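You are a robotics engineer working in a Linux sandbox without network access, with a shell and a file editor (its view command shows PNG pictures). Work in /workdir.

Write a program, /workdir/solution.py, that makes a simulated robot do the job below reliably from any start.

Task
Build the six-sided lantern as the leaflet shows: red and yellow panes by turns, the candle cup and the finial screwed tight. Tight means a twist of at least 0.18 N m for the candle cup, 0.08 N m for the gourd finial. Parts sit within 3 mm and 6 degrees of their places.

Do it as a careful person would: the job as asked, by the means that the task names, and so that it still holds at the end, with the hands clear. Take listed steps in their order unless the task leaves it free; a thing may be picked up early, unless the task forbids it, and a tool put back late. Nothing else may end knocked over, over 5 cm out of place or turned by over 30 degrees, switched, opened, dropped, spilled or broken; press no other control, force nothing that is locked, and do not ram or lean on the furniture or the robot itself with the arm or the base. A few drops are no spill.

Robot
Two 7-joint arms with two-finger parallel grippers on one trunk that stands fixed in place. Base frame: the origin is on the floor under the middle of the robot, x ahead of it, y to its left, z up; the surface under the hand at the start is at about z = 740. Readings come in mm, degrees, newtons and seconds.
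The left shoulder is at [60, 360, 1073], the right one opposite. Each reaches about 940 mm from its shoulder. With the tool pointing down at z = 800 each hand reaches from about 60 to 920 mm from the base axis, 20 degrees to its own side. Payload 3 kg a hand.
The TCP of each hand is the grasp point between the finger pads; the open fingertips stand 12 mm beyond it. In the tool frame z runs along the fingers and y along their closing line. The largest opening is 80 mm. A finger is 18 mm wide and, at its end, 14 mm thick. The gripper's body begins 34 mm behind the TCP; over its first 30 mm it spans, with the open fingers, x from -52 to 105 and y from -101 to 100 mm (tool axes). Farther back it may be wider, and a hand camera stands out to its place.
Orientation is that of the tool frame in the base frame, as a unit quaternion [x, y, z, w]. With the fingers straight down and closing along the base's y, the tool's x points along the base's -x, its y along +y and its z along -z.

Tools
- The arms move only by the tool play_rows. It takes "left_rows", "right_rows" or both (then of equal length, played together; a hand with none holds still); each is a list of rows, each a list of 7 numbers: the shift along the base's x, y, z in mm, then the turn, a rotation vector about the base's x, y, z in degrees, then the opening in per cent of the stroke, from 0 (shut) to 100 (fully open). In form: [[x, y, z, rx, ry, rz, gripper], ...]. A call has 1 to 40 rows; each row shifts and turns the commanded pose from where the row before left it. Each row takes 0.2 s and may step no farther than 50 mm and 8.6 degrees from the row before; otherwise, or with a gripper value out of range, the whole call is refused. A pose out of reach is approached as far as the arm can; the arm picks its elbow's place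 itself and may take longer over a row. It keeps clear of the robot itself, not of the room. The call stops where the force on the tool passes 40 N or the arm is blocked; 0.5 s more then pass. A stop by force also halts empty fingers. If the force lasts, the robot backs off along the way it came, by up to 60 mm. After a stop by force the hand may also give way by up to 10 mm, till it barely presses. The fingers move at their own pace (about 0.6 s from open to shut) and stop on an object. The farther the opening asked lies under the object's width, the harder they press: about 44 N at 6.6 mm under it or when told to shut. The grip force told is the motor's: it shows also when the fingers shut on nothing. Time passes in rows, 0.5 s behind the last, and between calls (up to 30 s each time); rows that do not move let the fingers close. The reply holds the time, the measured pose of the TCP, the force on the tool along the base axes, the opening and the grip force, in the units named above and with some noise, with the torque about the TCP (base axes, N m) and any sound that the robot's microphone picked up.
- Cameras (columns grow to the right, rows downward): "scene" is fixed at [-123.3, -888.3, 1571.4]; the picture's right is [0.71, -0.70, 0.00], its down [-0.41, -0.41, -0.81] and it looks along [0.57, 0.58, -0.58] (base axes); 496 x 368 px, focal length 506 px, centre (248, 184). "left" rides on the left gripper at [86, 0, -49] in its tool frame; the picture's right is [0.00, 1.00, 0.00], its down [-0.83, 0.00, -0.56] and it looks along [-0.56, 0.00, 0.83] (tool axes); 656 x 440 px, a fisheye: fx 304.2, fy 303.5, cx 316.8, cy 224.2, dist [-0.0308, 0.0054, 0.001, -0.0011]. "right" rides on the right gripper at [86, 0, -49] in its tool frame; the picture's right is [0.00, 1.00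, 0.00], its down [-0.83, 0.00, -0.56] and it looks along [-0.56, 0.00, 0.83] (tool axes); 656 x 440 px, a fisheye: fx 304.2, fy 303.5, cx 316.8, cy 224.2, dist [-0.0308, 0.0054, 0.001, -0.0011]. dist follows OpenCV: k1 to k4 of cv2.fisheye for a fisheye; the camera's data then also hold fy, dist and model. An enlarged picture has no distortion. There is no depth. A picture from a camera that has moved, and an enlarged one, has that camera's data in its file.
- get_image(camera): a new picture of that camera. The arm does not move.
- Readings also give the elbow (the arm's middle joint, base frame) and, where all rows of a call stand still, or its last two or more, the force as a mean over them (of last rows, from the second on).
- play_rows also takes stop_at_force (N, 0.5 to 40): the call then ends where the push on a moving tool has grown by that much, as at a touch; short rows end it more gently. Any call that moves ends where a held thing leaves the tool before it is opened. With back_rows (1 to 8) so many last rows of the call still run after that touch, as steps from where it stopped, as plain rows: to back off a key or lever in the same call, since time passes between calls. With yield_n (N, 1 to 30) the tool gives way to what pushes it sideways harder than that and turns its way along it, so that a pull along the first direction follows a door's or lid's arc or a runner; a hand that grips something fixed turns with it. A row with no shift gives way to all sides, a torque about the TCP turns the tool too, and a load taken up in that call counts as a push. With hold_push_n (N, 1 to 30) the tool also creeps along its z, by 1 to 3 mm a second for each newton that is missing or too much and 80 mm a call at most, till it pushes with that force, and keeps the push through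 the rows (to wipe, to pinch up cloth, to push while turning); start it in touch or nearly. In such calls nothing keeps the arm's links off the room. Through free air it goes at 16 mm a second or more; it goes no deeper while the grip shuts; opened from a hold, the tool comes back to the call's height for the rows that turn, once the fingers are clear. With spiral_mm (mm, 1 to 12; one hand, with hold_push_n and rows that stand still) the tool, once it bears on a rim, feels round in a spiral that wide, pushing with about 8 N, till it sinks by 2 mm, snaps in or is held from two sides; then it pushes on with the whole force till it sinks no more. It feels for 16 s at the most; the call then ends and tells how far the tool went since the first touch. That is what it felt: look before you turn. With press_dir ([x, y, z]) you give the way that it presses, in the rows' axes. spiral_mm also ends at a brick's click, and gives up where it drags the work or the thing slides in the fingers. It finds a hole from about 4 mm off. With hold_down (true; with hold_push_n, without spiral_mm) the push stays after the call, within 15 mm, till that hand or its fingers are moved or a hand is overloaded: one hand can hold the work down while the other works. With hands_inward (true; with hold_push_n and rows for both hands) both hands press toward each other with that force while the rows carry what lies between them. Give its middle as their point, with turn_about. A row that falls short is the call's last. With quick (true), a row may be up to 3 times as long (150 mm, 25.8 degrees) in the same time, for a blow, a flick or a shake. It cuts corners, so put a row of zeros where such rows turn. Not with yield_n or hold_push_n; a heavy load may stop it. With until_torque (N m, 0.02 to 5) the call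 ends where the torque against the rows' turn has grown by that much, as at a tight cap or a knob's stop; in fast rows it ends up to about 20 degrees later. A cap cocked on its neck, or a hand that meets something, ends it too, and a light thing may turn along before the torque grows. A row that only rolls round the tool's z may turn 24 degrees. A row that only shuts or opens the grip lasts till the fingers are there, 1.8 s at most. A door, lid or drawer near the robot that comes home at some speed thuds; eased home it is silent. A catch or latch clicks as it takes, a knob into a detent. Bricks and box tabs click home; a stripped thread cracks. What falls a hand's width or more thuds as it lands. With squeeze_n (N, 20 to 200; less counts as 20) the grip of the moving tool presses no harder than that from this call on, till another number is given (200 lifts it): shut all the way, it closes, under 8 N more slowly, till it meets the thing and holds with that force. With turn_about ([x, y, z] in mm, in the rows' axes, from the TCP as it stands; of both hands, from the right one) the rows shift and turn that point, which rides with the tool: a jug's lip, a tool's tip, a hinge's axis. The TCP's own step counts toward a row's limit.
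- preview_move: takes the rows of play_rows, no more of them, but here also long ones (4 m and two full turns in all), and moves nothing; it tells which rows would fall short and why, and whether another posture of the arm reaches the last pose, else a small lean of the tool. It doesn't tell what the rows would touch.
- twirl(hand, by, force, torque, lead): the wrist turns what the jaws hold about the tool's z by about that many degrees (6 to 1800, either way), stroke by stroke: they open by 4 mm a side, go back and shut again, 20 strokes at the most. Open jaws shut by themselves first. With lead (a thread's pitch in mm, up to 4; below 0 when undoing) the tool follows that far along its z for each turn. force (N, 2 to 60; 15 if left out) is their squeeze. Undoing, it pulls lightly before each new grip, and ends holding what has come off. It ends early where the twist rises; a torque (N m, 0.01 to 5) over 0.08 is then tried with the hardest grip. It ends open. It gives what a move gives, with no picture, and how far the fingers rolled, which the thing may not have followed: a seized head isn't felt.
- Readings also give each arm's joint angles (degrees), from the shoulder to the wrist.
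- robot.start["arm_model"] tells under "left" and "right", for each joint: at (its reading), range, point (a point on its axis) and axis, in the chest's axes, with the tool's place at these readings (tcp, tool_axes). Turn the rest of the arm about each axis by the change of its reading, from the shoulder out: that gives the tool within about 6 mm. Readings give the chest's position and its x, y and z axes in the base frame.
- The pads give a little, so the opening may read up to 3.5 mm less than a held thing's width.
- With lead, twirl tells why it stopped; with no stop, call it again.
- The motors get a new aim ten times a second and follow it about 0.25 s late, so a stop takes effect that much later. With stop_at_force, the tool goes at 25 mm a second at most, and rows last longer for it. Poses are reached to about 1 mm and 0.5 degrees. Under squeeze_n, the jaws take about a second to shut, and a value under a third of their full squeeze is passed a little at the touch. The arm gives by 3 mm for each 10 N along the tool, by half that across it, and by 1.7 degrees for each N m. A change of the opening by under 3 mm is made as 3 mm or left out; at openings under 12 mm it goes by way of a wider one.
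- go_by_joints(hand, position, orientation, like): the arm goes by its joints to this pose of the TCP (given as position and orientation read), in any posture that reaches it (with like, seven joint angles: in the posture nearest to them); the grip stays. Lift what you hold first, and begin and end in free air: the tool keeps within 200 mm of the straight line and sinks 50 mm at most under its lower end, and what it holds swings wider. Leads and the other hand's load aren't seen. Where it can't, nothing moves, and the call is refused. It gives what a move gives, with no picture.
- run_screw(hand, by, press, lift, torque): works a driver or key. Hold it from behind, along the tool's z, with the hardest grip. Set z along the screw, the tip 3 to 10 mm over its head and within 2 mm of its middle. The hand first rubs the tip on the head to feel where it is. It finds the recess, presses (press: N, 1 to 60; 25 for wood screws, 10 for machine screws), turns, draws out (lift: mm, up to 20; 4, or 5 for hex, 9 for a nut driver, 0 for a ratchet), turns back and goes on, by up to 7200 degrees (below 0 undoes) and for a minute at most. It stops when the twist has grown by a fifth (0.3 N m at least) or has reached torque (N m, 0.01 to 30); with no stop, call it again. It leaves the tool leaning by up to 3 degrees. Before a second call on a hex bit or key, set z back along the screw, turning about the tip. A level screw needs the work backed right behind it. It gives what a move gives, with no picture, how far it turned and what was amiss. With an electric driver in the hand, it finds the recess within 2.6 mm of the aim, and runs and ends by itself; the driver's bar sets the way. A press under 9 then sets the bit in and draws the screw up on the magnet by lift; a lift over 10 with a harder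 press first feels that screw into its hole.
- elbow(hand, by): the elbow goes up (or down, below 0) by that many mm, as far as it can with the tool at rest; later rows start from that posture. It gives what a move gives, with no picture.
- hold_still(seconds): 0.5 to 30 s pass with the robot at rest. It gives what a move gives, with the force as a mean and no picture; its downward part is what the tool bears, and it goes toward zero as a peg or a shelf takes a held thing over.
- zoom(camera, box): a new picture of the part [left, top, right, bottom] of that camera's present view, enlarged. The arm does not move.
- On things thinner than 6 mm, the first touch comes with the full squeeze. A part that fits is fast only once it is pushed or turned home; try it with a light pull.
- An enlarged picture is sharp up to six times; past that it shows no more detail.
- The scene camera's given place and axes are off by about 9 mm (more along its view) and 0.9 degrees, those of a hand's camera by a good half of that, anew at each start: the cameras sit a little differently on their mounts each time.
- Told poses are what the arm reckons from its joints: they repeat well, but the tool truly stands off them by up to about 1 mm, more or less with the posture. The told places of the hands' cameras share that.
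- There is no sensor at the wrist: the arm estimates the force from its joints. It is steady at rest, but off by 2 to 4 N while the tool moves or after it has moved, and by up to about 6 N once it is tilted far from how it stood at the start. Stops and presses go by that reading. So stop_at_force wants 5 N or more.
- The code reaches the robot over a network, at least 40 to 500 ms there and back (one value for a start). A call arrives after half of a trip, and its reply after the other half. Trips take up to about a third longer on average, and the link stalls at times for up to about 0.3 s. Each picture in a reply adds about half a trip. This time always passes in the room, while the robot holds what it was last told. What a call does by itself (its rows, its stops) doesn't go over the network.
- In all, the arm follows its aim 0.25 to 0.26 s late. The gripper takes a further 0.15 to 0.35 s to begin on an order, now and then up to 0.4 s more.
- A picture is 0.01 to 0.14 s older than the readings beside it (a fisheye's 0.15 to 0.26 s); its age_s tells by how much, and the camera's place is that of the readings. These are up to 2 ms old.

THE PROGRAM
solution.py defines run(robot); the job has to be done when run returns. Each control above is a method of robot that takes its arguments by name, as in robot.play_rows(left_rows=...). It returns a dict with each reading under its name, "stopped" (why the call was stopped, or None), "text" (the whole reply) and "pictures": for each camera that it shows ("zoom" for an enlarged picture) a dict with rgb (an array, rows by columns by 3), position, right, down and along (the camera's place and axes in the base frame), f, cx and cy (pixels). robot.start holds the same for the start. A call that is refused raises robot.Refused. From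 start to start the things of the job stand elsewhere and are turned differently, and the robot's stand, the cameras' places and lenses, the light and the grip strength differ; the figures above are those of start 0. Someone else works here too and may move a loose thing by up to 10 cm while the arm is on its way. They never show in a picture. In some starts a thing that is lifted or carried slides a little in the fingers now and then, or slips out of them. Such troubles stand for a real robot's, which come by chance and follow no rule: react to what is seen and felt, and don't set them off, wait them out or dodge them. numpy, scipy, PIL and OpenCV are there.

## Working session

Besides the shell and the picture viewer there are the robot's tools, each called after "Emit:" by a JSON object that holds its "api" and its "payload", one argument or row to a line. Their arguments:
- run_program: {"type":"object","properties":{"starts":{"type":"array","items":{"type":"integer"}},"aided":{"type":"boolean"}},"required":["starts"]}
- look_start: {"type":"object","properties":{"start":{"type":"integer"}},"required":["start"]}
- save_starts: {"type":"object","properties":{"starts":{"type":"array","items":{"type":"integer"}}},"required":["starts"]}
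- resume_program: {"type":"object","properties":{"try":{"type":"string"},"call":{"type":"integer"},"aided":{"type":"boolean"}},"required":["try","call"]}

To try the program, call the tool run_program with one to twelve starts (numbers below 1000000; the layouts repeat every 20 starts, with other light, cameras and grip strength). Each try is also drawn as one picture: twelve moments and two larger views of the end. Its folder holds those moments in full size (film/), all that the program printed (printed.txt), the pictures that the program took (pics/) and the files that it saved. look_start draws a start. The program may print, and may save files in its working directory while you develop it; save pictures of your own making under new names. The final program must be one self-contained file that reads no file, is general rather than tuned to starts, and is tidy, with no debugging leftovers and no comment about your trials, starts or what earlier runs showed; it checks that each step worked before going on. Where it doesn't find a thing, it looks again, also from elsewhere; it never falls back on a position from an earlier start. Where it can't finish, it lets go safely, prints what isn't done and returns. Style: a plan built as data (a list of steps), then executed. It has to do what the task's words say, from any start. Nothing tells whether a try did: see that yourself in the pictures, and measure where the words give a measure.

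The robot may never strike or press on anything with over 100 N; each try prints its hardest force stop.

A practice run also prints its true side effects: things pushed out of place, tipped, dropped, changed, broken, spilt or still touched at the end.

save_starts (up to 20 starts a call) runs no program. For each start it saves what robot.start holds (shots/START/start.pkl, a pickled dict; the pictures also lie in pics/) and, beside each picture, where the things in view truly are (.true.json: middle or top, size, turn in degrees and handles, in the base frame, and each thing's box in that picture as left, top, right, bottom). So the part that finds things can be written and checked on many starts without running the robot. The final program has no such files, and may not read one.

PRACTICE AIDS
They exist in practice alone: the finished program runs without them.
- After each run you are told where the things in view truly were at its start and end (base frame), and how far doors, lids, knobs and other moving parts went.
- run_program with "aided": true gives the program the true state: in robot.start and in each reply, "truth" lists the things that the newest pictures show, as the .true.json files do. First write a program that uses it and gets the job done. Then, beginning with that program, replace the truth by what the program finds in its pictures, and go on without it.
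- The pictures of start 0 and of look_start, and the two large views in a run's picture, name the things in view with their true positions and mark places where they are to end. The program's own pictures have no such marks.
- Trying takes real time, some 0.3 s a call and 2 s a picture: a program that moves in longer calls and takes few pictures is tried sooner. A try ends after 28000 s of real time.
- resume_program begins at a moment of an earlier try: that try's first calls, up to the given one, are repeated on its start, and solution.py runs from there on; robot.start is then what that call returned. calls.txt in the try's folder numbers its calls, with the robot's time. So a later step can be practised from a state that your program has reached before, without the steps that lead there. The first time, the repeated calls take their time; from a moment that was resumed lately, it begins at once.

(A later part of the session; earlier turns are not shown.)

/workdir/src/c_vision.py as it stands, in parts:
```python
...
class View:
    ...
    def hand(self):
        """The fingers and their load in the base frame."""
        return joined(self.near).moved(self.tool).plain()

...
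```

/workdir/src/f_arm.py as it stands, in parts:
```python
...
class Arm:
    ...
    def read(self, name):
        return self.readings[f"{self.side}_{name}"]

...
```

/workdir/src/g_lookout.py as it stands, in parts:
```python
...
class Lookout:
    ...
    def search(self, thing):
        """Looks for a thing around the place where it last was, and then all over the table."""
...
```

```bash
cd /workdir && cat src/h_builder.py
```

```text
# ------------------------------------------------------------------ building

PROBES = [(0, 0), (0, 0), (1.8, 0), (-1.8, 0), (0, 1.4), (0, -1.4)]


@dataclass
class Grasp:
    """A way for an arm to take a part: the tool in the part's frame, and the pose that the fingers give the part."""
    arm: Arm
    frame: np.ndarray
    pose: np.ndarray
    width: float
    opening: float
    merit: float

    @property
    def tool(self):
        return self.pose @ self.frame


def holds(kind, pose):
    """All the tool poses, in a part's frame, that take it from above, each with its width and its awkwardness."""
    if kind in PANES:
        closings = [(spin, kind.width, kind.grip) for spin in (0, 180)]
        closings += [(spin, 50.0, height) for spin in (90, 270) for height in (kind.flank, 85, 60, 30)]
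    else:
        level = bearing(pose[2, :3]) if tilt(pose) > 3 else 0.0
        closings = [(level + spin, kind.width, kind.grip) for spin in range(0, 360, 15)]
    for (spin, width, height), skew in itertools.product(closings, range(-180, 180, 15)):
        frame = tool_pose((0, 0, kind.flank if skew and height == kind.grip else height), spin, skew)
        tool = pose @ frame
        if tool[2, 2] < -0.65 and (abs(tool[2, 1]) < 0.3 or kind in PANES):
            yield frame, width, abs(skew) / 3 + 30 * abs(tool[2, 1]) + (kind.grip - height) / 4


def hover(tool, top):
    """The pose on the way to a grasp from which the part is looked at once more."""
    back = tool @ shift(z=-20)
    return shift(z=max(top + 32, TABLE + 95, back[2, 3]) - back[2, 3]) @ back


class Builder(Lookout):
    """Takes the parts, seats them and screws them tight."""

    # Planning

    def grasps(self, part):
        """The grasps for which there is reach and room, best first.

        For a pane in the holder the fingers open wide enough for any lean, and they best set it upright.
        """
        others, own = self.world.obstacles(part), apply(part.pose, part.kind.dots)
        others = others[np.linalg.norm(others - part.middle, axis=1) < 400]
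        found = []
        for lean in (0, -3, 3, -6, 6) if part.stowed else (0,):
            pose = part.pose @ leaning(lean)
            spares = [3.7 * (PLAY + abs(lean)) + spare for spare in (14, 7)] if part.stowed else [24, 10]
            for frame, width, awkward in holds(part.kind, pose):
                if part.stowed and (awkward > 12 or width > part.kind.width):
                    continue
                for spare, lift in itertools.product(spares, (0, 3, 6, 9)):
                    opening, tool = min(width + spare, 79.5), pose @ frame
                    boxes = hand_boxes(opening)
                    tool = shift(z=max(lift, 0.7 - headroom(tool, boxes[:6]))) @ tool
                    way = [tool, tool @ shift(z=-20), shift(z=40) @ tool @ shift(z=-20)]
                    room = min(clearance(others, station, boxes) for station in way)
                    if headroom(tool, boxes[6:]) > 2 and room > 2 and clearance(own, tool, boxes) > 2.5:
                        merit = min(room, 14) - awkward - abs(lean) - 5 * (spare < spares[0]) - lift * part.stowed
                        found += [Grasp(arm, inverse(pose) @ tool, pose, width, opening,
                                        merit + min(arm.slack(tool), 60) / 6 + 6 * (arm is self.arm))
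                                  for arm in self.arms if arm.slack(tool) > 0]
                        break
        return sorted(found, key=lambda grasp: -grasp.merit)

    def seating(self, arm, part, frame, width, seat):
        """The best pose in the host's frame that an arm can give a part held in this way, or None."""
        if seat.host is BASE and part.kind in PANES and width > 10:
            return None
        host, boxes = self.world.the(seat.host), hand_boxes(width + 8)
        points = self.world.obstacles(part)
        points = points[np.linalg.norm(points - apply(host.pose, origin(seat.frame)), axis=1) < 400]
        rated = []
        for spin in np.arange(0, 360, seat.kind.symmetry or 15):
            local = shift(z=seat.thread) @ seat.frame @ turn(z=spin)
            tool = host.pose @ local @ frame
            slack = min(arm.slack(tool), arm.slack(shift(z=40) @ tool))
            if slack > 0 and tool[2, 2] < -0.45 and headroom(tool, boxes) > 3:
                room = min(clearance(points, shift(z=z) @ tool, boxes) for z in (0, 25, 60))
                turning = abs(arm.twist(tool) - arm.twist(arm.pose)) if part.host is arm else 0
                if room > 0.5:
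                    rated.append((min(room, 14) + min(slack, 60) / 5 - turning / 40, local))
        return max(rated, key=lambda pair: pair[0], default=(0, None))[1]

    def plan_grasp(self, part, seat):
        """A grasp that leads to the seat or else to the holder, failing that any grasp; its arm is put to use."""
        grasps = self.grasps(part)
        stopovers = [] if part.stowed else self.world.holder_seats(part)
        top = part.hull[:, 2].max()
        for seats in ([seat], stopovers):
            for grasp, goal in itertools.product(grasps, seats):
                local = self.seating(grasp.arm, part, grasp.frame, grasp.width, goal)
                if local is not None:
                    tool, above = self.world.the(goal.host).pose @ local @ grasp.frame, hover(grasp.tool, top)
                    if self.use(grasp.arm).reaches(above, grasp.tool, above, shift(z=40) @ tool, tool):
                        return grasp
        for grasp in grasps:
            if self.use(grasp.arm).reaches(hover(grasp.tool, top), grasp.tool):
                return grasp
        raise Trouble(f"there is no way to take the {part.kind.name}")

    # Taking and leaving

    def take(self, part, seat):
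        """Looks at a part once more from over it, grips it and lifts it, unless it turns up at its seat."""
        part.goal = seat
        for _ in range(5):
            if self.located(part).seat is seat:
                return
            grasp = self.plan_grasp(part, seat)
            arm, before = self.arm, part.pose
            arm.fingers(grasp.opening)
            arm.travel(hover(grasp.tool, part.hull[:, 2].max()))
            above = arm.pose
            self.check(part.host or part)
            if norm(difference(above, arm.pose)) < 3 and norm(difference(before, part.pose)) < 7:
                break
        else:
            raise Trouble(f"the {part.kind.name} does not stay in its place")
        tool = part.pose @ inverse(before) @ grasp.tool
        try:
            self.grip(tool, grasp.width)
        except Trouble:
            part.forget()
            raise
        part.put(arm.pose @ inverse(grasp.frame), arm)
        way = part.pose[:3, 2] if tilt(part.pose) < 12 else UP
        arm.go(shift(*way * 22) @ arm.pose, step=8, stop_at_force=25)

    def grip(self, tool, width):
        """Feels down to a pose and shuts the fingers on something of that width."""
        arm = self.arm
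        if arm.feel(tool @ shift(z=-20), 10, 5) or arm.feel(tool @ shift(z=-3), 8, 4):
            raise Trouble("the fingers met something on their way down")
        arm.steer(tool @ shift(z=-3), tolerance=0.6)
        if arm.feel(shift(*(origin(tool) - origin(arm.pose))) @ arm.pose, 7, 1.5):
            arm.play([np.r_[0, 0, 1.5, 0, 0, 0], STILL])
        self.shut(width)

    def shut(self, width):
        self.arm.fingers(0, squeeze_n=40)
        if not width - 4.5 < self.arm.opening < width + 3:
            raise Trouble(f"the fingers shut to {self.arm.opening:.0f} mm instead of {width:.0f} mm")

    def let_go(self, pose, host=None, seat=None):
        """Opens the fingers, notes where that leaves the part, and draws the hand back."""
        arm = self.arm
        arm.held.put(pose, host, seat)
        arm.ease_off()
        arm.fingers(arm.opening + 10)
        arm.go(arm.pose @ shift(z=-12), shift(z=18) @ arm.pose @ shift(z=-12), step=12)

    def insert(self, seat):
        """Brings the held part to a seat and feels it home; returns False if this grip cannot do that."""
        arm, part, host = self.arm, self.arm.held, self.world.the(seat.host)
        for attempt, probe in enumerate(PROBES if part.kind in PANES else PROBES[:1] * 4):
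            local = self.line_up(seat)
            if local is None:
                break
            tip, entry = origin(part.local), seat.depth - seat.thread

            def over(height):
                return host.pose @ local @ shift(*probe, height) @ inverse(part.local)

            def height():
                return (inverse(host.pose) @ part.pose)[2, 3] - local[2, 3]

            arm.go(over(entry + 13), over(entry + 5), step=12)
            arm.steer(over(entry + 3.5), tip, tolerance=0.7)
            arm.steer(over(entry + 2), tip)
            touched = arm.feel(shift(z=-height() - 10) @ arm.pose, 7, 2)
            if touched and height() > entry - 2.5 and attempt and part.kind not in PANES:
                arm.play([STILL] * 3, hold_push_n=8, spiral_mm=3, press_dir=[0, 0, -1])
            if touched and 1.5 < height() < entry - 2.5 and not seat.thread:
                arm.feel(shift(z=-height() - 13) @ arm.pose, 20, 1.5)
            if touched and -4.5 < height() < 2.2:
                self.let_go(host.pose @ local, host, seat)
                return True
            arm.rise(max(entry + 13 - height(), 3))
        return False

    def line_up(self, seat):
        """Carries the held part near its seat and measures both; returns its goal in the host's frame, or None."""
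        arm, part, host = self.arm, self.arm.held, self.world.the(seat.host)
        for _ in range(4):
            self.located(host)
            local = self.seating(arm, part, inverse(part.local), arm.opening, seat)
            if local is None:
                break
            before = host.pose @ local @ inverse(part.local)
            tool = shift(z=seat.depth - seat.thread + 13) @ before
            ways = [(host.pose @ seat.frame)[:3, 1]] if part.kind in PANES else [tool[:3, 1], -tool[:3, 1]]
            points, boxes = self.world.obstacles(), arm.bulk()
            waits = [shift(*way * seat.aside * share + UP * lift) @ tool
                     for lift in (0, 30, 60, 120) for share in (1, 0.5) for way in ways] + [tool]
            arm.travel(next(wait for wait in waits
                            if wait is tool or (arm.slack(wait) > 5 and clearance(points, wait, boxes) > 11)))
            waiting = arm.pose
            measured = self.measure_grip()
            self.check(host)
            after = host.pose @ local @ inverse(part.local)
            if measured and norm(difference(waiting, arm.pose)) < 3 and norm(difference(before, after)) < 8:
                return local
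        return None

    def set_down(self):
        """Leaves the held part where it can be taken anew: a pane in the holder, else on free felt."""
        arm, part = self.arm, self.arm.held
        if any(self.insert(seat) for seat in self.world.holder_seats(part)):
            return
        tool = self.plan_resting(part)
        arm.travel(shift(z=18) @ tool)
        arm.feel(shift(z=-4) @ tool, 6)
        self.let_go(part.pose)
        part.forget()

    def plan_resting(self, part):
        """A tool pose that lays the held part on free felt, upright if it can right itself from there."""
        arm, kind, boxes, points = self.arm, part.kind, hand_boxes(self.arm.opening + 10), self.world.obstacles()
        level = aligning(arm.pose[:3, 2], -UP) @ arm.pose
        ways = []
        for pitch in range(-46, 47, 4):
            tool = tool_pose((0, 0, 0), 0, pitch)
            tool = resting(kind, tool @ part.local) @ inverse(part.local)
            lean, fall = tilt(tool @ part.local), max(0.5 - headroom(tool, boxes[:6]), 0)
            if headroom(shift(z=fall) @ tool, boxes[6:]) > 2:
                ways.append((lean if lean <= kind.lean else 110 + abs(lean - 90), shift(z=fall) @ tool))
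        tool = min(ways, key=lambda pair: pair[0])[1]

        def merit(pair):
            spot, room = pair
            reach = [min(other.slack(tool_pose(spot, other.middle_yaw(spot))), 80) for other in self.arms]
            return min(room, 130) + sum(reach) / 3 - norm(spot - part.middle) / 10

        for spot, _ in sorted(self.world.free_spots(kind.radius), key=merit, reverse=True)[:40]:
            for twist in (0, 45, -45, 90, -90):
                goal = shift(*spot[:2]) @ turn(z=arm.middle_yaw(spot) + twist) @ tool
                goal = shift(*(spot - apply(goal @ part.local, kind.middle))[:2]) @ goal
                if (arm.slack(goal) > 20 and min(clearance(points, shift(z=z) @ goal, boxes) for z in (0, 40)) > 10
                        and arm.reaches(shift(z=60) @ goal, goal)):
                    return goal
        raise Trouble(f"there is no room to set the {kind.name} down")

    def next_part(self, kind):
        """The loose part of a kind to take next: one that has strayed from the holder, else the nearest to the base."""
        base = self.located(self.world.the(BASE))
        return min((part for part in self.world.all(kind) if part.seat is None or part.stowed),
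                   key=lambda part: -1 if part.host is None else norm(self.located(part).middle - base.middle))

    # The steps of the plan

    def mount(self, seat):
        """Puts a part at its seat, by way of the table or the holder where it has to be taken otherwise."""
        for _ in range(4):
            if not self.world.seated(seat) and not self.arm.held:
                self.take(self.next_part(seat.kind), seat)
            if self.world.seated(seat) or self.insert(seat):
                return self.confirm(self.located(self.world.seated(seat)), seat.thread)
            self.set_down()
        raise Trouble(f"the {seat.kind.name} cannot be brought to its seat")

    def sweep(self, arm, part):
        """The widest range of yaws through which an arm can turn a seated part, as its first and last yaw."""
        points, boxes = self.world.obstacles(part), hand_boxes(part.kind.width + 10)
        point = apply(part.host.pose @ part.seat.frame, (0, 0, part.kind.grip + 1))
        yaws = arm.middle_yaw(point) + np.arange(-110, 121, 10)
        free = [arm.slack(tool_pose(point, yaw)) > 0 and clearance(points, tool_pose(point, yaw), boxes[6:]) > 6
                for yaw in yaws]
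        runs = [[yaw for yaw, _ in run] for good, run in itertools.groupby(zip(yaws, free), lambda pair: pair[1]) if good]
        run = max(runs, key=len, default=[0])
        return run[-1], run[0]

    def screw(self, seat):
        """Turns a part down its thread stroke by stroke, pressing on it so that the lantern stays put.

        It is tight when the mean torque with the fingers shut exceeds that with them open by enough.
        """
        if self.world.seated(seat) is None:
            self.mount(seat)
        part = self.located(self.world.seated(seat))
        self.use(max(self.arms, key=lambda arm: np.subtract(*self.sweep(arm, part)) + 60 * (arm is self.arm)))
        arm, width = self.arm, part.kind.width
        first, last = self.sweep(arm, part)
        if first - last < 40:
            raise Trouble(f"there is no room to turn the {part.kind.name}")

        def grip_pose():
            return tool_pose(apply(part.pose, (0, 0, part.kind.grip + 2.5)), first)

        arm.fingers(width + 12)
        arm.travel(shift(z=40) @ grip_pose() @ turn(z=-16))
        idle = arm.mean_torque()
        self.check(part.host)
        self.grip(grip_pose(), width)
        left = part.local[2, 3] - seat.frame[2, 3]
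        while left > -2.5 * seat.pitch:
            stopped = arm.roll(last - first, 8 if left > 1.3 * seat.pitch else 5, hold_push_n=12, until_torque=0.3)
            twist = arm.mean_torque(hold_push_n=12) - idle if stopped or left < -0.5 * seat.pitch else 0.0
            left -= max(first - arm.twist(arm.pose), 20) / 360 * seat.pitch
            part.local = shift(z=max(left, 0)) @ seat.frame
            arm.ease_off()
            arm.fingers(width + 9)
            if twist > seat.twist + 0.06:
                arm.rise(35)
                part.local = seat.frame
                return self.confirm(part)
            if arm.roll(first - arm.twist(arm.pose), 15):
                raise Trouble(f"the hand met something around the {part.kind.name}")
            arm.steer(grip_pose(), tolerance=0.6)
            self.shut(width)
        raise Trouble(f"the {part.kind.name} does not get tight")

    def square(self, seat):
        """Turns the roof back by its knob as far as the tightening has turned it along on the panes."""
        roof = self.located(self.world.the(seat.kind))
        for _ in range(4):
            roof.put(roof.host.pose @ seat.frame, roof.host, seat)
            pose, goal = self.confirm(roof), roof.pose
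            angle = wrap(bearing(goal[:3, 0]) - bearing(pose[:3, 0]), 60)
            if abs(angle) < 2:
                return
            arm = self.arm
            tool = tool_pose(apply(pose, (0, 0, 59)), np.mean(self.sweep(arm, self.world.the(FINIAL))))
            arm.fingers(ROOF.width + 16)
            arm.travel(shift(z=45) @ tool)
            self.grip(tool, ROOF.width)
            arm.play([np.r_[0, 0, 1.5, 0, 0, 0]])
            arm.roll(angle, 2)
            arm.feel(shift(z=-3) @ arm.pose, 6, 1.5)
            arm.ease_off()
            arm.fingers(ROOF.width + 10)
            arm.rise(45)
        raise Trouble("the roof does not sit square on the panes")

    def slot_slack(self, pose):
        """How well the arm that is best at the holder reaches all the slots of a base at this pose."""
        panes = [apply(pane.pose, (0, 0, RED.grip)) for pane in self.world.all(*PANES)]
        slots = [apply(pose @ turn(z=spin), (0, SLOT_RADIUS + 25, 150)) for spin in range(0, 360, 60)]
        return max(min(arm.slack(tool_pose(point, arm.middle_yaw(point))) + 30 * (index >= 6)
                       for index, point in enumerate(slots + panes)) for arm in self.arms)

    def bring_near(self):
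        """Lifts the base by its cup to where one arm reaches both it and the panes, unless it stands so already."""
        world, base, cup = self.world, self.world.the(BASE), self.world.the(CUP)
        if self.arm.held:
            self.set_down()
        if self.slot_slack(self.located(base).pose) > 5:
            return
        arm, start = self.arm, origin(base.pose)

        def merit(pair):
            spot, room = pair
            own = arm.slack(tool_pose(spot + 200 * UP, arm.middle_yaw(spot)))
            return min(self.slot_slack(shift(*spot)), own, 40) * 3 + min(room, 125) - norm(spot - start) / 10

        spots = world.free_spots(76, base, *world.riders(base))
        if not spots:
            raise Trouble("there is no better place for the base")
        spot = max(spots, key=merit)[0]
        yaw = np.mean(self.sweep(arm, cup))
        arm.fingers(CUP.width + 16)
        arm.travel(tool_pose(apply(cup.pose, (0, 0, CUP.grip + 40)), yaw))
        self.check(base)
        self.grip(tool_pose(apply(cup.pose, (0, 0, CUP.grip)), yaw), CUP.width)
        base.put(base.pose, arm)
        goal = shift(*(spot - origin(base.pose))) @ arm.pose
        arm.travel(shift(z=14) @ goal)
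        arm.feel(shift(z=-5) @ goal, 9)
        self.let_go(shift(*origin(base.pose)[:2], TABLE) @ turn(z=bearing(base.pose[:3, 0])))
        self.check(base)

    def recover(self, anew):
        """Gets the hand clear after a trouble; to begin anew, it sets down what it holds."""
        arm = self.arm
        if not arm.held:
            arm.ease_off()
            arm.fingers(min(arm.opening + 10, 79.5))
        arm.feel(shift(z=max(TABLE + 110 - arm.pose[2, 3], 25)) @ arm.pose, 20, 5)
        if arm.held and anew:
            self.set_down()

    def withdraw(self):
        """Leaves the hands empty and away from the work."""
        if self.arm.held:
            self.set_down()
        self.arm.park()
```

```bash
cd /workdir && ls runs | tail -12; cat dev/lg.sh; for s in 52 56 53 57; do echo == $s; grep -n '!!' runs/023_start$s/log.txt | cut -c1-160; done
```

```text
020_start47
020_start51
021_start47
022_start51
023_start48
023_start49
023_start52
023_start53
023_start55
023_start56
023_start57
023_start59
#!/bin/bash
# lg.sh run from to : compact log between call numbers
awk -v a=$2 -v b=$3 '$1>=a && $1<=b' /workdir/runs/$1*/log.txt | grep -v -e "squeeze_n" -e "'stop_at_force': \(10\|8\)} ->  " -e '>grip' -e '>line_up' -e '>plan_grasp' -e '>measure_grip' | sed "s/ T \[[^]]*\]//; s/'stop_at_force'/saf/; s/'hold_push_n'/push/; s/'until_torque'/ut/; s/  */ /g" | cut -c1-${W:-175}
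== 52
256: 287  498.4     !! line_up the yellow pane slipped out of the fingers
365: 396  682.0    !! confirm the roof is not at its seat
== 56
289: 320  594.1    !! confirm the yellow pane is not at its seat
== 53
442: 552  953.6    !! confirm the roof is not at its seat
448: 554  957.0   !! CRASH Traceback (most recent call last):
459: 556  960.2   !! CRASH Traceback (most recent call last):
470: 558  963.2   !! CRASH Traceback (most recent call last):
481: 560  966.4   !! CRASH Traceback (most recent call last):
492: 562  969.7   !! CRASH Traceback (most recent call last):
== 57
434: 568  978.3    !! confirm the roof is not at its seat
440: 570  982.0   !! CRASH Traceback (most recent call last):
451: 572  985.5   !! CRASH Traceback (most recent call last):
462: 574  988.8   !! CRASH Traceback (most recent call last):
473: 576  992.1   !! CRASH Traceback (most recent call last):
484: 578  995.0   !! CRASH Traceback (most recent call last):
```

```bash
cd /workdir && python dev/ins.py 023; cat dev/ins.py; nproc; free -g | head -2
```

```text
023_start48 pan:1 cup:1 candle:1 red:1 red:1 red:1 red:1 red:1 red:1 red:1 red:1 red:1 red:1 red:1 red:2 red:1 red:1 red:1 red:1 red:1 red:1 red:1 red:6 red:6 red:1 red:1 red:1 red:1 red:2 red:1 red:1 red:1 red:1 red:1 red:1
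023_start49 pan:1 cup:1 candle:1 red:1 red:1 red:1 yellow:1 yellow:1 yellow:1 roof:1 finial:1 finial:2
023_start52 pan:1 cup:1 candle:1 red:1 red:1 red:1 yellow:1 yellow:1 yellow:1 yellow:1 roof:1 roof:1 finial:1
023_start53 pan:1 cup:1 candle:1 red:2 red:1 red:1 yellow:1 yellow:1 yellow:1 roof:1 finial:1
023_start55 pan:1 cup:1 candle:1 red:4 red:1 red:1 yellow:1 yellow:2 yellow:1 roof:1 finial:1
023_start56 pan:1 cup:1 candle:1 red:3 red:1 red:1 yellow:1 yellow:1 yellow:3 roof:1 finial:1
023_start57 pan:1 cup:1 candle:1 red:1 red:1 red:1 yellow:1 yellow:1 yellow:1 roof:2 finial:2
023_start59 pan:1 cup:1 candle:4 red:1 red:1 red:3 red:1 yellow:3 yellow:3 yellow:1 roof:1 finial:1
import sys,re,glob
# attempts per insertion
for run in sorted(sum([glob.glob('/workdir/runs/'+a+'*') for a in sys.argv[1:]],[])):
    out=[];n=0
    for l in open(run+'/log.txt'):
        if '>insert' in l: out.append([l.split('>insert')[1].strip().replace('candle cup','cup').replace('drip ','').replace(' pane','')[:6],0])
        if '>line_up' in l and out: out[-1][1]+=1
    print(run[-11:],' '.join('%s:%d'%tuple(o) for o in out))
2
               total        used        free      shared  buff/cache   available
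Mem:               3           0           3           0           0           3
```

```bash
cd /workdir && W=200 dev/lg.sh 023_start52 365 425; echo; W=200 dev/lg.sh 023_start56 305 330
```

```text
 366 628.0 >confirm yellow pane 
 370 635.8 fits ['0.75', '0.73', '0.75', '0.66'] state [ 0.5 0.4 -0.1 -0.1 0. -0.5]
 370 635.8 = yellow pane [ 617.5 -145. 757.1] tilt 0.0 yaw -27.2 | err [-0.5 -0. -1.4] true [618.0, -145.0, 818.0] tilt 0 yaw -28.0
 370 635.8 #### step 12 set the roof on the panes
 370 635.8 >mount roof
 370 635.8 >take roof roof
 371 635.8 = grasp right tool [ 685. -349.3 791. ] z [0.0, -0.0, -1.0] yaw -65 in part [-0. 0. 51.5] w 30 54 merit 30
 373 643.0 >check roof
 374 643.0 fits ['0.82'] state [ 1.4 -0.2 -1.2 0. 0. -0.1]
 374 643.0 = roof [ 686.4 -349.5 738.8] tilt 0.0 yaw 174.6 | err [ 0.4 0.5 -1.2] true [686.0, -350.0, 772.0] tilt 0 yaw 174.0
 377 648.7 play 4 {saf: 7} -> [ 686.7 -349.6 790.1] yaw -65 F [0.6, 1.3, -2.4] w 54.0
 379 652.7 play 5 {saf: 25} -> [ 686.9 -349.1 812.5] yaw -65 F [0.7, -0.9, -2.2] w 29.1
 379 652.7 >insert roof
 381 657.4 fits ['0.74', '0.74', '0.74', '0.74'] state [-0.5 -0.4 -0.1 -0.3 0.4 0. ]
 381 657.4 = in hand [-0.2 -0.6 51.5] [ 0.1 0.5 120.1] pose [707.4 31.5 888.9] tilt 0.4 yaw -147.2 | err [ 0.4 0.3 -1.1] true [707.0, 31.0, 922.0] tilt 0 yaw -147.0
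 381 657.4 >check base
 382 657.4 fits ['0.68'] state [ 1.7 1.1 -0.2 0. 0. -0. ]
 382 657.4 = base [ 640.8 -101.6 739.8] tilt 0.0 yaw -147.2 | err [ 1.8 1.4 -0.2] true [639.0, -103.0, 763.0] tilt 0 yaw -88.0
 390 671.8 play 12 {saf: 7} -> row 10 (right force changed by as much as wa [ 640.9 -100.5 918.4] yaw -27 F [-0.9, -1.0, -2.3] w 29.1
 392 675.6 >confirm roof 
 396 682.0 !! confirm the roof is not at its seat
 396 682.0 fits ['0.67', '0.75', '0.65', '0.76'] state [ 1.4 2.8 -1.1 0.1 -0.1 0.2]
 396 682.0 = roof [ 641. -100.2 866.9] tilt 0.1 yaw -146.9 | err [-0.1 0.7 -1.1] true [641.0, -101.0, 900.0] tilt 0 yaw -147.0
 396 682.0 >recover 
 398 685.9 play 6 {saf: 20} -> [ 617.6 -143.2 1071.2] yaw 63 F [-0.3, 0.8, -2.6] w 49.1
 398 685.9 >mount roof
 398 685.9 >take roof roof
 399 685.9 = grasp right tool [ 640.9 -100.3 918.4] z [0.0, 0.0, -1.0] yaw 48 in part [-0. 0. 51.5] w 30 54 merit 30
 401 691.4 >check roof
 402 691.4 fits ['0.80'] state [ 0.7 0.2 -0.5 -0. 0.1 0.1]
 402 691.4 = roof [ 641.6 -100.1 866.5] tilt 0.1 yaw -146.8 | err [ 0.6 0.9 -1.5] true [641.0, -101.0, 900.0] tilt 0 yaw -147.0
 406 698.2 play 4 {saf: 7} -> [ 641.4 -100.2 918.8] yaw 48 F [-0.7, 0.3, -0.5] w 54.1
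 408 702.2 play 5 {saf: 25} -> [ 641.7 -100.2 940.1] yaw 48 F [-1.4, 1.0, -3.6] w 29.1
 408 702.2 >insert roof
 410 704.7 fits ['0.76', '0.77', '0.77', '0.77'] state [-0.1 -0.4 0.2 -0.1 0.2 0.4]
 410 704.7 = in hand [ 0.2 -0.3 51.7] [ -0.3 -0.1 -164.6] pose [528.5 -2.2 889.8] tilt 0.6 yaw -147.8 | err [ 0.8 0.9 -1.2] true [528.0, -3.0, 923.0] tilt 1 yaw -148.0
 410 704.7 >check base
 411 704.7 fits ['0.79'] state [-0.3 2. -0.2 0. 0. -0. ]
 411 704.7 = base [ 639.2 -101.1 739.8] tilt 0.0 yaw -147.2 | err [ 0.2 1.9 -0.2] true [639.0, -103.0, 763.0] tilt 0 yaw -88.0
 416 715.5 play 12 {saf: 7} -> row 9 (right force changed by as much as was [ 639. -100.8 918.2] yaw 48 F [1.0, -1.0, -0.5] w 29.1
 418 719.0 >confirm roof 
 420 720.9 fits ['0.80', '0.83'] state [-0.7 1.6 -1.3 0. -0.1 0.4]
 420 720.9 = roof [ 639.9 -102.8 868. ] tilt 0.0 yaw -147.2 | err [ 0.9 -0.8 -0. ] true [639.0, -102.0, 900.0] tilt 0 yaw -147.0
 420 720.9 #### step 13 set the finial on the roof
 420 720.9 >mount finial
 420 720.9 >take finial finial
 421 720.9 = grasp right tool [ 507. -339.4 758. ] z [0.41, 0.3, -0.86] yaw 36 in part [ 0.2 6. 10.9] w 27 51 merit 10
 423 727.2 >check finial
 424 727.2 fits ['0.87'] state [ 1.1 1.5 -0.8 0.6 1.4 0.4]
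 424 727.2 = finial [ 516.9 -331.3 752.6] tilt 89.8 yaw -53.3 | err [ 1.6 1.3 -0.4] true [500.0, -344.0, 753.0] tilt 90 yaw -162.0

 314 582.8 play 15 {saf: 7} -> row 12 (left force changed by as much as was [584.1 28.4 868.2] yaw -5 F [0.0, 0.6, 1.7] w 6.1
 316 586.5 >confirm yellow pane 
 320 594.1 !! confirm the yellow pane is not at its seat
 320 594.1 fits ['0.78', '0.75', '0.70', '0.59', '0.59'] state [-1.8 -0.6 1.5 -1.4 1.8 -1.6]
 320 594.1 = yellow pane None 
 320 594.1 >recover 
 322 598.2 play 6 {saf: 20} -> [618.8 53.4 981.7] yaw -145 F [-1.1, 1.2, 0.0] w 25.9
 322 598.2 >mount yellow pane
 322 598.2 >take yellow pane yellow pane
 322 598.2 >search yellow pane
 322 598.2 >confirm yellow pane 
 324 601.4 fits ['0.74', '0.80'] state [-0.4 -1.1 -1. 0.5 -0.2 -0.6]
 324 601.4 = yellow pane [584.5 28.4 757.4] tilt 0.0 yaw -5.8 | err [ 1.5 0.4 -1.1] true [583.0, 28.0, 818.0] tilt 0 yaw -5.0
 324 601.4 = yellow pane [584.5 28.4 757.4] tilt 0.0 yaw -5.8 | err [ 1.5 0.4 -1.1] true [583.0, 28.0, 818.0] tilt 0 yaw -5.0
 324 601.4 >confirm yellow pane 
 326 604.8 fits ['0.80', '0.73'] state [-0.4 -0.2 -0.1 -0. 0. -0.8]
 326 604.8 = yellow pane [584.8 28.5 757.9] tilt 0.0 yaw -5.9 | err [ 1.8 0.5 -0.6] true [583.0, 28.0, 818.0] tilt 0 yaw -5.0
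 326 604.8 #### step 10 stand yellow pane 2 in its slot
 326 604.8 >mount yellow pane
 326 604.8 >take yellow pane yellow pane
 327 604.8 = grasp left tool [695.7 233. 856.9] z [0.0, -0.0, -1.0] yaw -66 in part [ -0. 0. 112.] w 6 44.05 merit 30
 329 610.5 >check holder
 330 610.5 fits ['0.91'] state [-1.6 1. -1.4 0. 0. 0.1]
 330 610.5 = holder [664.1 220.3 738.6] tilt 0.0 yaw -65.5 | err [ 2.1 1.3 -1.4] true [662.0, 219.0, 750.0] tilt 0 yaw -64.0
```

```bash
cd /workdir && python - <<'E'
import re
for run in ['023_start55','023_start56','023_start59']:
    L=open(f'runs/{run}/log.txt').read().split('\n')
    idx=[i for i,l in enumerate(L) if '>insert' in l]
    for i in idx:
        j=i+1
        while j<len(L) and '>confirm' not in L[j] and '>insert' not in L[j] and '>take' not in L[j]: j+=1
        blk=L[i:j]
        if sum('>line_up' in l for l in blk)>2:
            print(run, blk[0].split()[0], blk[-1].split()[0])
E
W=190 dev/lg.sh 023_start55 205 260 | grep -v -e '>check' -e 'fits'
```

```text
023_start55 186 235
023_start56 208 237
023_start56 363 393
023_start59 175 221
023_start59 276 306
023_start59 348 377
023_start59 393 428
 206 393.5 play 14 {saf: 7} -> row 4 (right force changed by as much as was [414.8 10.7 884.1] yaw 148 F [-0.4, -0.5, -0.3] w 6.0
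 209 396.9 = in hand [ 0.9 -0.4 112. ] [ 0.4 -0. 179.7] pose [398.7 -13. 786.3] tilt 0.2 yaw -31.2 | err [-1.1 0.9 -0.2] true [400.0, -14.0, 846.0] tilt 0 yaw -32.0
 210 396.9 = base [438.8 52.4 740.7] tilt 0.0 yaw 148.7 | err [-0.2 0.4 0.7] true [439.0, 52.0, 763.0] tilt 0 yaw -92.0
 221 412.5 play 14 {saf: 7} -> row 3 (right force changed by as much as was [416.2 10.8 884.1] yaw 148 F [0.5, -1.3, -0.4] w 6.0
 224 415.8 = in hand [ 0.8 -0.4 111.9] [ 0.4 -0. 179.7] pose [398.8 -14.6 785.6] tilt 0.1 yaw -31.3 | err [-1.3 0.5 0.1] true [400.0, -15.0, 845.0] tilt 0 yaw -32.0
 225 415.8 = base [438.8 52.3 740.7] tilt 0.0 yaw 148.7 | err [-0.2 0.3 0.7] true [439.0, 52.0, 763.0] tilt 0 yaw -92.0
 235 431.6 play 15 {saf: 7} -> row 11 (right force changed by as much as wa [413.7 11.4 870.2] yaw 148 F [-0.1, -0.9, 1.3] w 6.0
 237 435.4 >confirm red pane 
 239 438.4 = red pane [414.3 11.4 758.4] tilt 0.0 yaw -31.3 | err [0.3 0.4 0.9] true [414.0, 11.0, 817.0] tilt 0 yaw -32.0
 239 438.4 #### step 7 stand red pane 2 in its slot
 239 438.4 >mount red pane
 239 438.4 >take red pane red pane
 240 438.4 = grasp right tool [697.4 68.2 857.8] z [0.0, 0.0, -1.0] yaw 83 in part [ 0. 0. 112.] w 6 44.05 merit 19
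 243 444.7 = holder [673.3 143.9 739.8] tilt 0.0 yaw -97.4 | err [ 0.3 0.9 -0.2] true [673.0, 143.0, 750.0] tilt 0 yaw -98.0
 246 450.2 play 3 {saf: 7} -> [696.7 67.5 857.9] yaw 83 F [0.1, 0.6, 0.6] w 43.9
 248 454.6 play 5 {saf: 25} -> [696.5 67.6 879.6] yaw 83 F [0.5, 0.0, -1.6] w 6.0
 248 454.6 >insert red pane
 250 458.8 = in hand [ 1.9 -0.7 111.7] [ -0.6 -0.5 -180. ] pose [516.7 51.6 785.4] tilt 0.4 yaw -91.3 | err [ 0.1 1.8 -0.1] true [517.0, 50.0, 845.0] tilt 0 yaw -91.0
 251 458.8 = base [439.5 52.1 741. ] tilt 0.0 yaw 148.5 | err [0.5 0.1 1. ] true [439.0, 52.0, 763.0] tilt 0 yaw -92.0
```

```bash
cd /workdir && W=175 dev/lg.sh 023_start59 165 225 | grep -v -e '>check' -e 'fits'; echo; W=175 dev/lg.sh 023_start59 276 306 | grep -v -e '>check' -e 'fits'
```

```text
 165 286.3 = base [600.4 -59.2 741.2] tilt 0.0 yaw 146.0 | err [0.4 0.8 1.2] true [600.0, -60.0, 763.0] tilt 0 yaw 146.0
 165 286.3 #### step 5 stand the candle in the cup
 165 286.3 >mount candle
 165 286.3 >take candle candle
 166 286.3 = grasp right tool [ 546.5 -364. 784. ] z [0.0, 0.0, -1.0] yaw 63 in part [-0. 0. 44.] w 22 46 merit 30
 169 291.4 = candle [ 547.1 -364.1 740.5] tilt 0.0 yaw 63.1 | err [0.1 0.9 0.5] true [547.0, -365.0, 775.0] tilt 0 yaw 111.0
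 173 298.0 play 4 {saf: 7} -> [ 547.3 -364.2 784.5] yaw 63 F [2.8, -1.4, -0.2] w 45.8
 175 301.1 play 5 {saf: 25} -> [ 547.3 -363.7 806.4] yaw 63 F [2.5, -0.2, 1.3] w 7.0
 175 301.1 >insert candle
 177 304.7 = in hand [-0.1 -0.8 47.3] [ 2.9 9.9 -0.2] pose [597.3 -67.7 819.6] tilt 10.6 yaw 55.7 | err [ 1.2 3.5 19. ] true [598.0, -65.0, 835.0] tilt 10 yaw 114.0
 178 304.7 = base [602.5 -44.1 741.1] tilt 0.0 yaw 146.1 | err [0.5 0.9 1.1] true [602.0, -45.0, 763.0] tilt 0 yaw 147.0
 180 307.1 = in hand [-0.2 -0.9 48. ] [ 3.1 10.2 -0.3] pose [602.4 -43.9 851.7] tilt 0.4 yaw 56.0 | err [ 0.2 1.1 18.7] true [602.0, -45.0, 868.0] tilt 1 yaw 114.0
 181 307.1 = base [602.1 -44.2 741.8] tilt 0.0 yaw 146.1 | err [0.1 0.8 1.8] true [602.0, -45.0, 763.0] tilt 0 yaw 147.0
 185 312.6 play 16 {saf: 7} -> row 4 (right force changed by as much as was [603.2 -44.5 858.5] yaw 56 F [0.7, 1.4, -1.1] w 7.0
 188 315.5 = in hand [-0.2 -0.9 50.1] [ 3. 10.6 -0.3] pose [601.9 -43.7 851.1] tilt 0.2 yaw 56.3 | err [-0.1 0.4 16.1] true [602.0, -44.0, 870.0] tilt 1 yaw 114.0
 189 315.5 = base [601.9 -44.1 741.9] tilt 0.0 yaw 146.1 | err [-0.1 0.9 1.9] true [602.0, -45.0, 763.0] tilt 0 yaw 147.0
 193 321.4 play 16 {saf: 7} -> row 6 (right force changed by as much as was [602.9 -45. 858.2] yaw 56 F [3.0, -0.3, 1.9] w 7.0
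 194 338.6 play 3 {push: 8, 'spiral_mm': 3, 'press_dir': [0, 0, -1]} -> [604.2 -47.6 858.4] yaw 55 F [6.0, 3.2, 8.3] w 7.0
 198 342.7 = in hand [-0.6 -0.7 53.6] [ 1.3 9. -0.3] pose [601.9 -42.2 848.5] tilt 2.7 yaw 55.8 | err [ 0.2 0.2 12.5] true [602.0, -44.0, 871.0] tilt 4 yaw 114.0
 199 342.7 = base [601.7 -44.9 741.7] tilt 0.0 yaw 147.6 | err [-0.3 0.1 1.7] true [602.0, -45.0, 763.0] tilt 0 yaw 148.0
 203 349.0 play 16 {saf: 7} -> row 8 (right force changed by as much as was [602.6 -45.2 857.7] yaw 57 F [0.4, -2.3, -0.5] w 7.0
 204 351.1 play 17 {saf: 20} -> row 8 (right force changed by as much as was [602.7 -45.3 857.7] yaw 57 F [2.2, -1.2, -1.2] w 7.0
 207 354.1 = in hand [-0. -0.8 63.6] [ 1.8 7.7 -0.2] pose [602.6 -44.5 842.4] tilt 1.4 yaw 57.8 | err [-0.1 0.3 2.4] true [602.0, -45.0, 875.0] tilt 1 yaw 116.0
 208 354.1 = base [601.7 -44.5 741.7] tilt 0.0 yaw 147.5 | err [-0.3 0.5 1.7] true [602.0, -45.0, 763.0] tilt 0 yaw 148.0
 210 356.0 = in hand [-0.1 -0.9 63.7] [ 1.9 7.7 -0.2] pose [601.9 -44.2 853.1] tilt 0.4 yaw 57.3 | err [-0.3 0.6 2.1] true [602.0, -45.0, 886.0] tilt 0 yaw 115.0
 211 356.0 = base [601.5 -44.7 741.7] tilt 0.0 yaw 147.6 | err [-0.5 0.3 1.7] true [602.0, -45.0, 763.0] tilt 0 yaw 148.0
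 221 368.9 play 15 {saf: 7} -> row 12 (right force changed by as much as wa [602.2 -45.3 858.1] yaw 58 F [3.5, 0.1, 0.9] w 6.9
 223 372.0 >confirm candle 
 225 373.6 = candle [601.7 -44.6 793.5] tilt 0.0 yaw 57.6 | err [-0.3 0.4 1.5] true [602.0, -45.0, 827.0] tilt 0 yaw 116.0
 225 373.6 #### step 6 stand red pane 1 in its slot
 225 373.6 >mount red pane
 225 373.6 >take red pane red pane

 276 458.2 play 5 {saf: 25} -> [618.8 186.5 879.6] yaw -102 F [-1.3, 2.0, 0.0] w 6.0
 276 458.2 >insert red pane
 278 462.6 = in hand [ -1.8 -1.2 110.7] [0.2 0.7 0.6] pose [680.9 -48.5 787.1] tilt 0.9 yaw -93.0 | err [ 1.1 -1.4 0.6] true [680.0, -48.0, 846.0] tilt 1 yaw -93.0
 279 462.6 = base [603.6 -43.9 741. ] tilt 0.0 yaw 147.4 | err [1.6 1.1 1. ] true [602.0, -45.0, 763.0] tilt 0 yaw 148.0
 283 468.4 play 14 {saf: 7} -> row 5 (left force changed by as much as was [649.9 -44.6 883.1] yaw -92 F [0.9, -0.5, 0.3] w 6.0
 286 470.9 = in hand [ -1.6 -1.3 110.6] [0.3 0.6 0.7] pose [681.6 -47.1 785.8] tilt 0.1 yaw -92.6 | err [ 1.7 -1.1 0.3] true [680.0, -46.0, 845.0] tilt 0 yaw -92.0
 287 470.9 = base [603.5 -44.1 741. ] tilt 0.0 yaw 147.3 | err [1.5 0.9 1. ] true [602.0, -45.0, 763.0] tilt 0 yaw 148.0
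 297 482.5 play 15 {saf: 7} -> row 5 (left force changed by as much as was [649.9 -44.5 883.2] yaw -92 F [1.8, 0.3, 0.2] w 6.0
 300 485.4 = in hand [ -1.6 -1.3 110.6] [0.3 0.7 0.6] pose [680.7 -47.1 785.7] tilt 0.0 yaw -92.6 | err [ 1.7 -1. 0.2] true [679.0, -46.0, 845.0] tilt 0 yaw -92.0
 301 485.4 = base [603.5 -44. 741.1] tilt 0.0 yaw 147.4 | err [1.5 1. 1.1] true [602.0, -45.0, 763.0] tilt 0 yaw 148.0
 306 493.4 play 14 {saf: 7} -> row 11 (left force changed by as much as was [650.2 -46.7 869.2] yaw -92 F [-0.8, 1.5, 1.0] w 6.0
```

```bash
cd /workdir && cat > dev/relerr.py <<'E'
import sys,re,glob,numpy as np
np.set_printoptions(precision=1,suppress=True)
vec=lambda s: np.array([float(x) for x in s.split()])
for run in sorted(sum([glob.glob('/workdir/runs/'+a+'*') for a in sys.argv[1:]],[])):
    L=open(run+'/log.txt').read().split('\n'); kind=None; out=[]; pe=be=None; arm=''
    for l in L:
        if '>insert' in l: kind=l.split('>insert')[1].strip(); first=True; pe=be=None
        m=re.search(r'= grasp (\w+)',l)
        if m: arm=m.group(1)[0]
        m=re.search(r'= in hand.*err \[([^]]*)\]',l)
        if m: pe=vec(m.group(1))
        m=re.search(r'= base .*err \[([^]]*)\]',l)
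        if m: be=vec(m.group(1))
        m=re.search(r"'stop_at_force': 7.* yaw (-?\d+)",l)
        if m and kind and 'pane' in kind and pe is not None and be is not None and first:
            y=np.radians(float(m.group(1))); X=-np.array([np.cos(y),np.sin(y)]); Y=np.array([-np.sin(y),np.cos(y)])
            out.append([pe[:2]@X,be[:2]@X,(pe-be)[:2]@X,(pe-be)[:2]@Y,pe[2],be[2]]); first=False
    if out:
        o=np.array(out); print(run[-11:],arm,len(o),'paneX %.1f baseX %.1f relX %.1f relY %.1f paneZ %.1f baseZ %.1f'%tuple(o.mean(0)),'| relX',o[:8,2],'relY',o[:8,3])
E
python dev/relerr.py 01 02
```

```text
Traceback (most recent call last):
  File "/workdir/dev/relerr.py", line 5, in <module>
    L=open(run+'/log.txt').read().split('\n'); kind=None; out=[]; pe=be=None; arm=''
      ~~~~^^^^^^^^^^^^^^^^
FileNotFoundError: [Errno 2] No such file or directory: '/workdir/runs/010_start38/log.txt'
```

```bash
cd /workdir && sed -i "s#glob.glob('/workdir/runs/'+a+'\*')#[p[:-8] for p in glob.glob('/workdir/runs/'+a+'*/log.txt')]#" dev/relerr.py && python dev/relerr.py 01 02
```

```text
019_start42 r 5 paneX -1.5 baseX -0.2 relX -1.3 relY 0.3 paneZ -1.5 baseZ -1.0 | relX [ 1.  -2.6 -2.3 -0.1 -2.5] relY [-0.1 -1.6  1.6 -0.1  1.8]
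019_start46 r 1 paneX -4.0 baseX -0.0 relX -3.9 relY -0.2 paneZ 1.0 baseZ -0.5 | relX [-3.9] relY [-0.2]
019_start47 r 1 paneX -5.3 baseX -1.0 relX -4.3 relY 0.4 paneZ 0.0 baseZ -0.6 | relX [-4.3] relY [0.4]
020_start42 r 6 paneX -0.9 baseX -0.9 relX -0.0 relY -0.4 paneZ -1.8 baseZ -0.7 | relX [ 1.2  0.5 -0.3 -0.3 -1.1  0. ] relY [-0.8 -0.2 -0.1  0.3 -0.7 -0.6]
020_start46 r 5 paneX -0.2 baseX 0.2 relX -0.5 relY 0.1 paneZ -1.3 baseZ -0.4 | relX [-0.1 -0.1 -0.5 -0.6 -0.9] relY [-0.8  0.2  1.  -0.5  0.6]
020_start47 r 4 paneX -1.7 baseX -0.9 relX -0.8 relY 0.4 paneZ -1.5 baseZ -0.3 | relX [-0.9 -0.9 -1.2 -0.1] relY [ 0.2  1.1 -0.5  0.8]
020_start51 r 6 paneX -0.7 baseX 0.1 relX -0.8 relY -0.1 paneZ -1.2 baseZ -0.3 | relX [-2.1 -1.2  0.8 -2.  -0.4  0. ] relY [ 0.9  0.4 -1.1  0.2  0.2 -1. ]
023_start48 l 2 paneX -0.8 baseX 0.2 relX -1.0 relY -0.0 paneZ -0.8 baseZ 0.2 | relX [-0.9 -1.1] relY [ 0.6 -0.7]
023_start49 r 6 paneX -0.8 baseX -0.1 relX -0.7 relY -0.1 paneZ 0.8 baseZ 0.9 | relX [-0.8 -0.2 -1.1 -1.3 -0.4 -0.5] relY [ 0.1  0.4  0.2  0.2 -0.5 -1.3]
023_start52 r 6 paneX -1.1 baseX -0.6 relX -0.5 relY 0.1 paneZ -1.5 baseZ -0.4 | relX [-0.8 -0.5 -0.4 -0.7  1.  -1.7] relY [ 0.4  0.5  0.2  0.8 -0.7 -0.4]
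023_start53 l 6 paneX -1.0 baseX -0.5 relX -0.5 relY -0.2 paneZ -1.6 baseZ -0.4 | relX [-0.8 -0.1 -0.7 -0.8 -0.5 -0.1] relY [ 0.5 -0.6  0.  -1.2 -0.4  0.6]
023_start55 r 6 paneX -1.6 baseX -0.2 relX -1.4 relY 0.1 paneZ -0.2 baseZ 0.5 | relX [-0.9 -1.7 -1.1 -2.2 -1.7 -0.7] relY [ 0.1  0.5 -0.  -0.5  0.1  0.3]
023_start56 r 6 paneX -0.8 baseX -0.5 relX -0.3 relY -0.6 paneZ -1.0 baseZ -0.2 | relX [-1.3  1.6  0.7 -2.5  1.8 -2.3] relY [-1.4  0.4  0.7 -0.6 -0.7 -1.8]
023_start57 l 6 paneX -0.5 baseX 0.3 relX -0.8 relY -0.6 paneZ 0.4 baseZ 0.6 | relX [-1.5 -1.7 -1.5  0.  -0.5  0.2] relY [-0.7 -1.2 -0.8 -0.7 -0.7  0.3]
023_start59 r 6 paneX -1.1 baseX 0.4 relX -1.5 relY 0.2 paneZ 0.3 baseZ 0.7 | relX [-1.7 -2.5  0.4 -2.8 -2.4 -0.2] relY [ 0.5 -0.4  1.4  1.1 -1.1  0. ]
```

```bash
cd /workdir && ls runs/023_start59/o02[78]* runs/023_start55/o0209* ; python - <<'E'
import cv2,glob
f=glob.glob('/workdir/runs/023_start59/o0278*')[0]
im=cv2.imread(f); print(im.shape)
im=cv2.resize(im,None,fx=1.6,fy=1.6,interpolation=cv2.INTER_CUBIC)
cv2.imwrite('/tmp/m.png',im)
E
```

```text
runs/023_start55/o0209_measure_grip_.jpg
runs/023_start59/o0271_check_holder.jpg
runs/023_start59/o0278_measure_grip_.jpg
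runs/023_start59/o0279_check_base.jpg
runs/023_start59/o0286_measure_grip_.jpg
runs/023_start59/o0287_check_base.jpg
(656, 656, 3)
```

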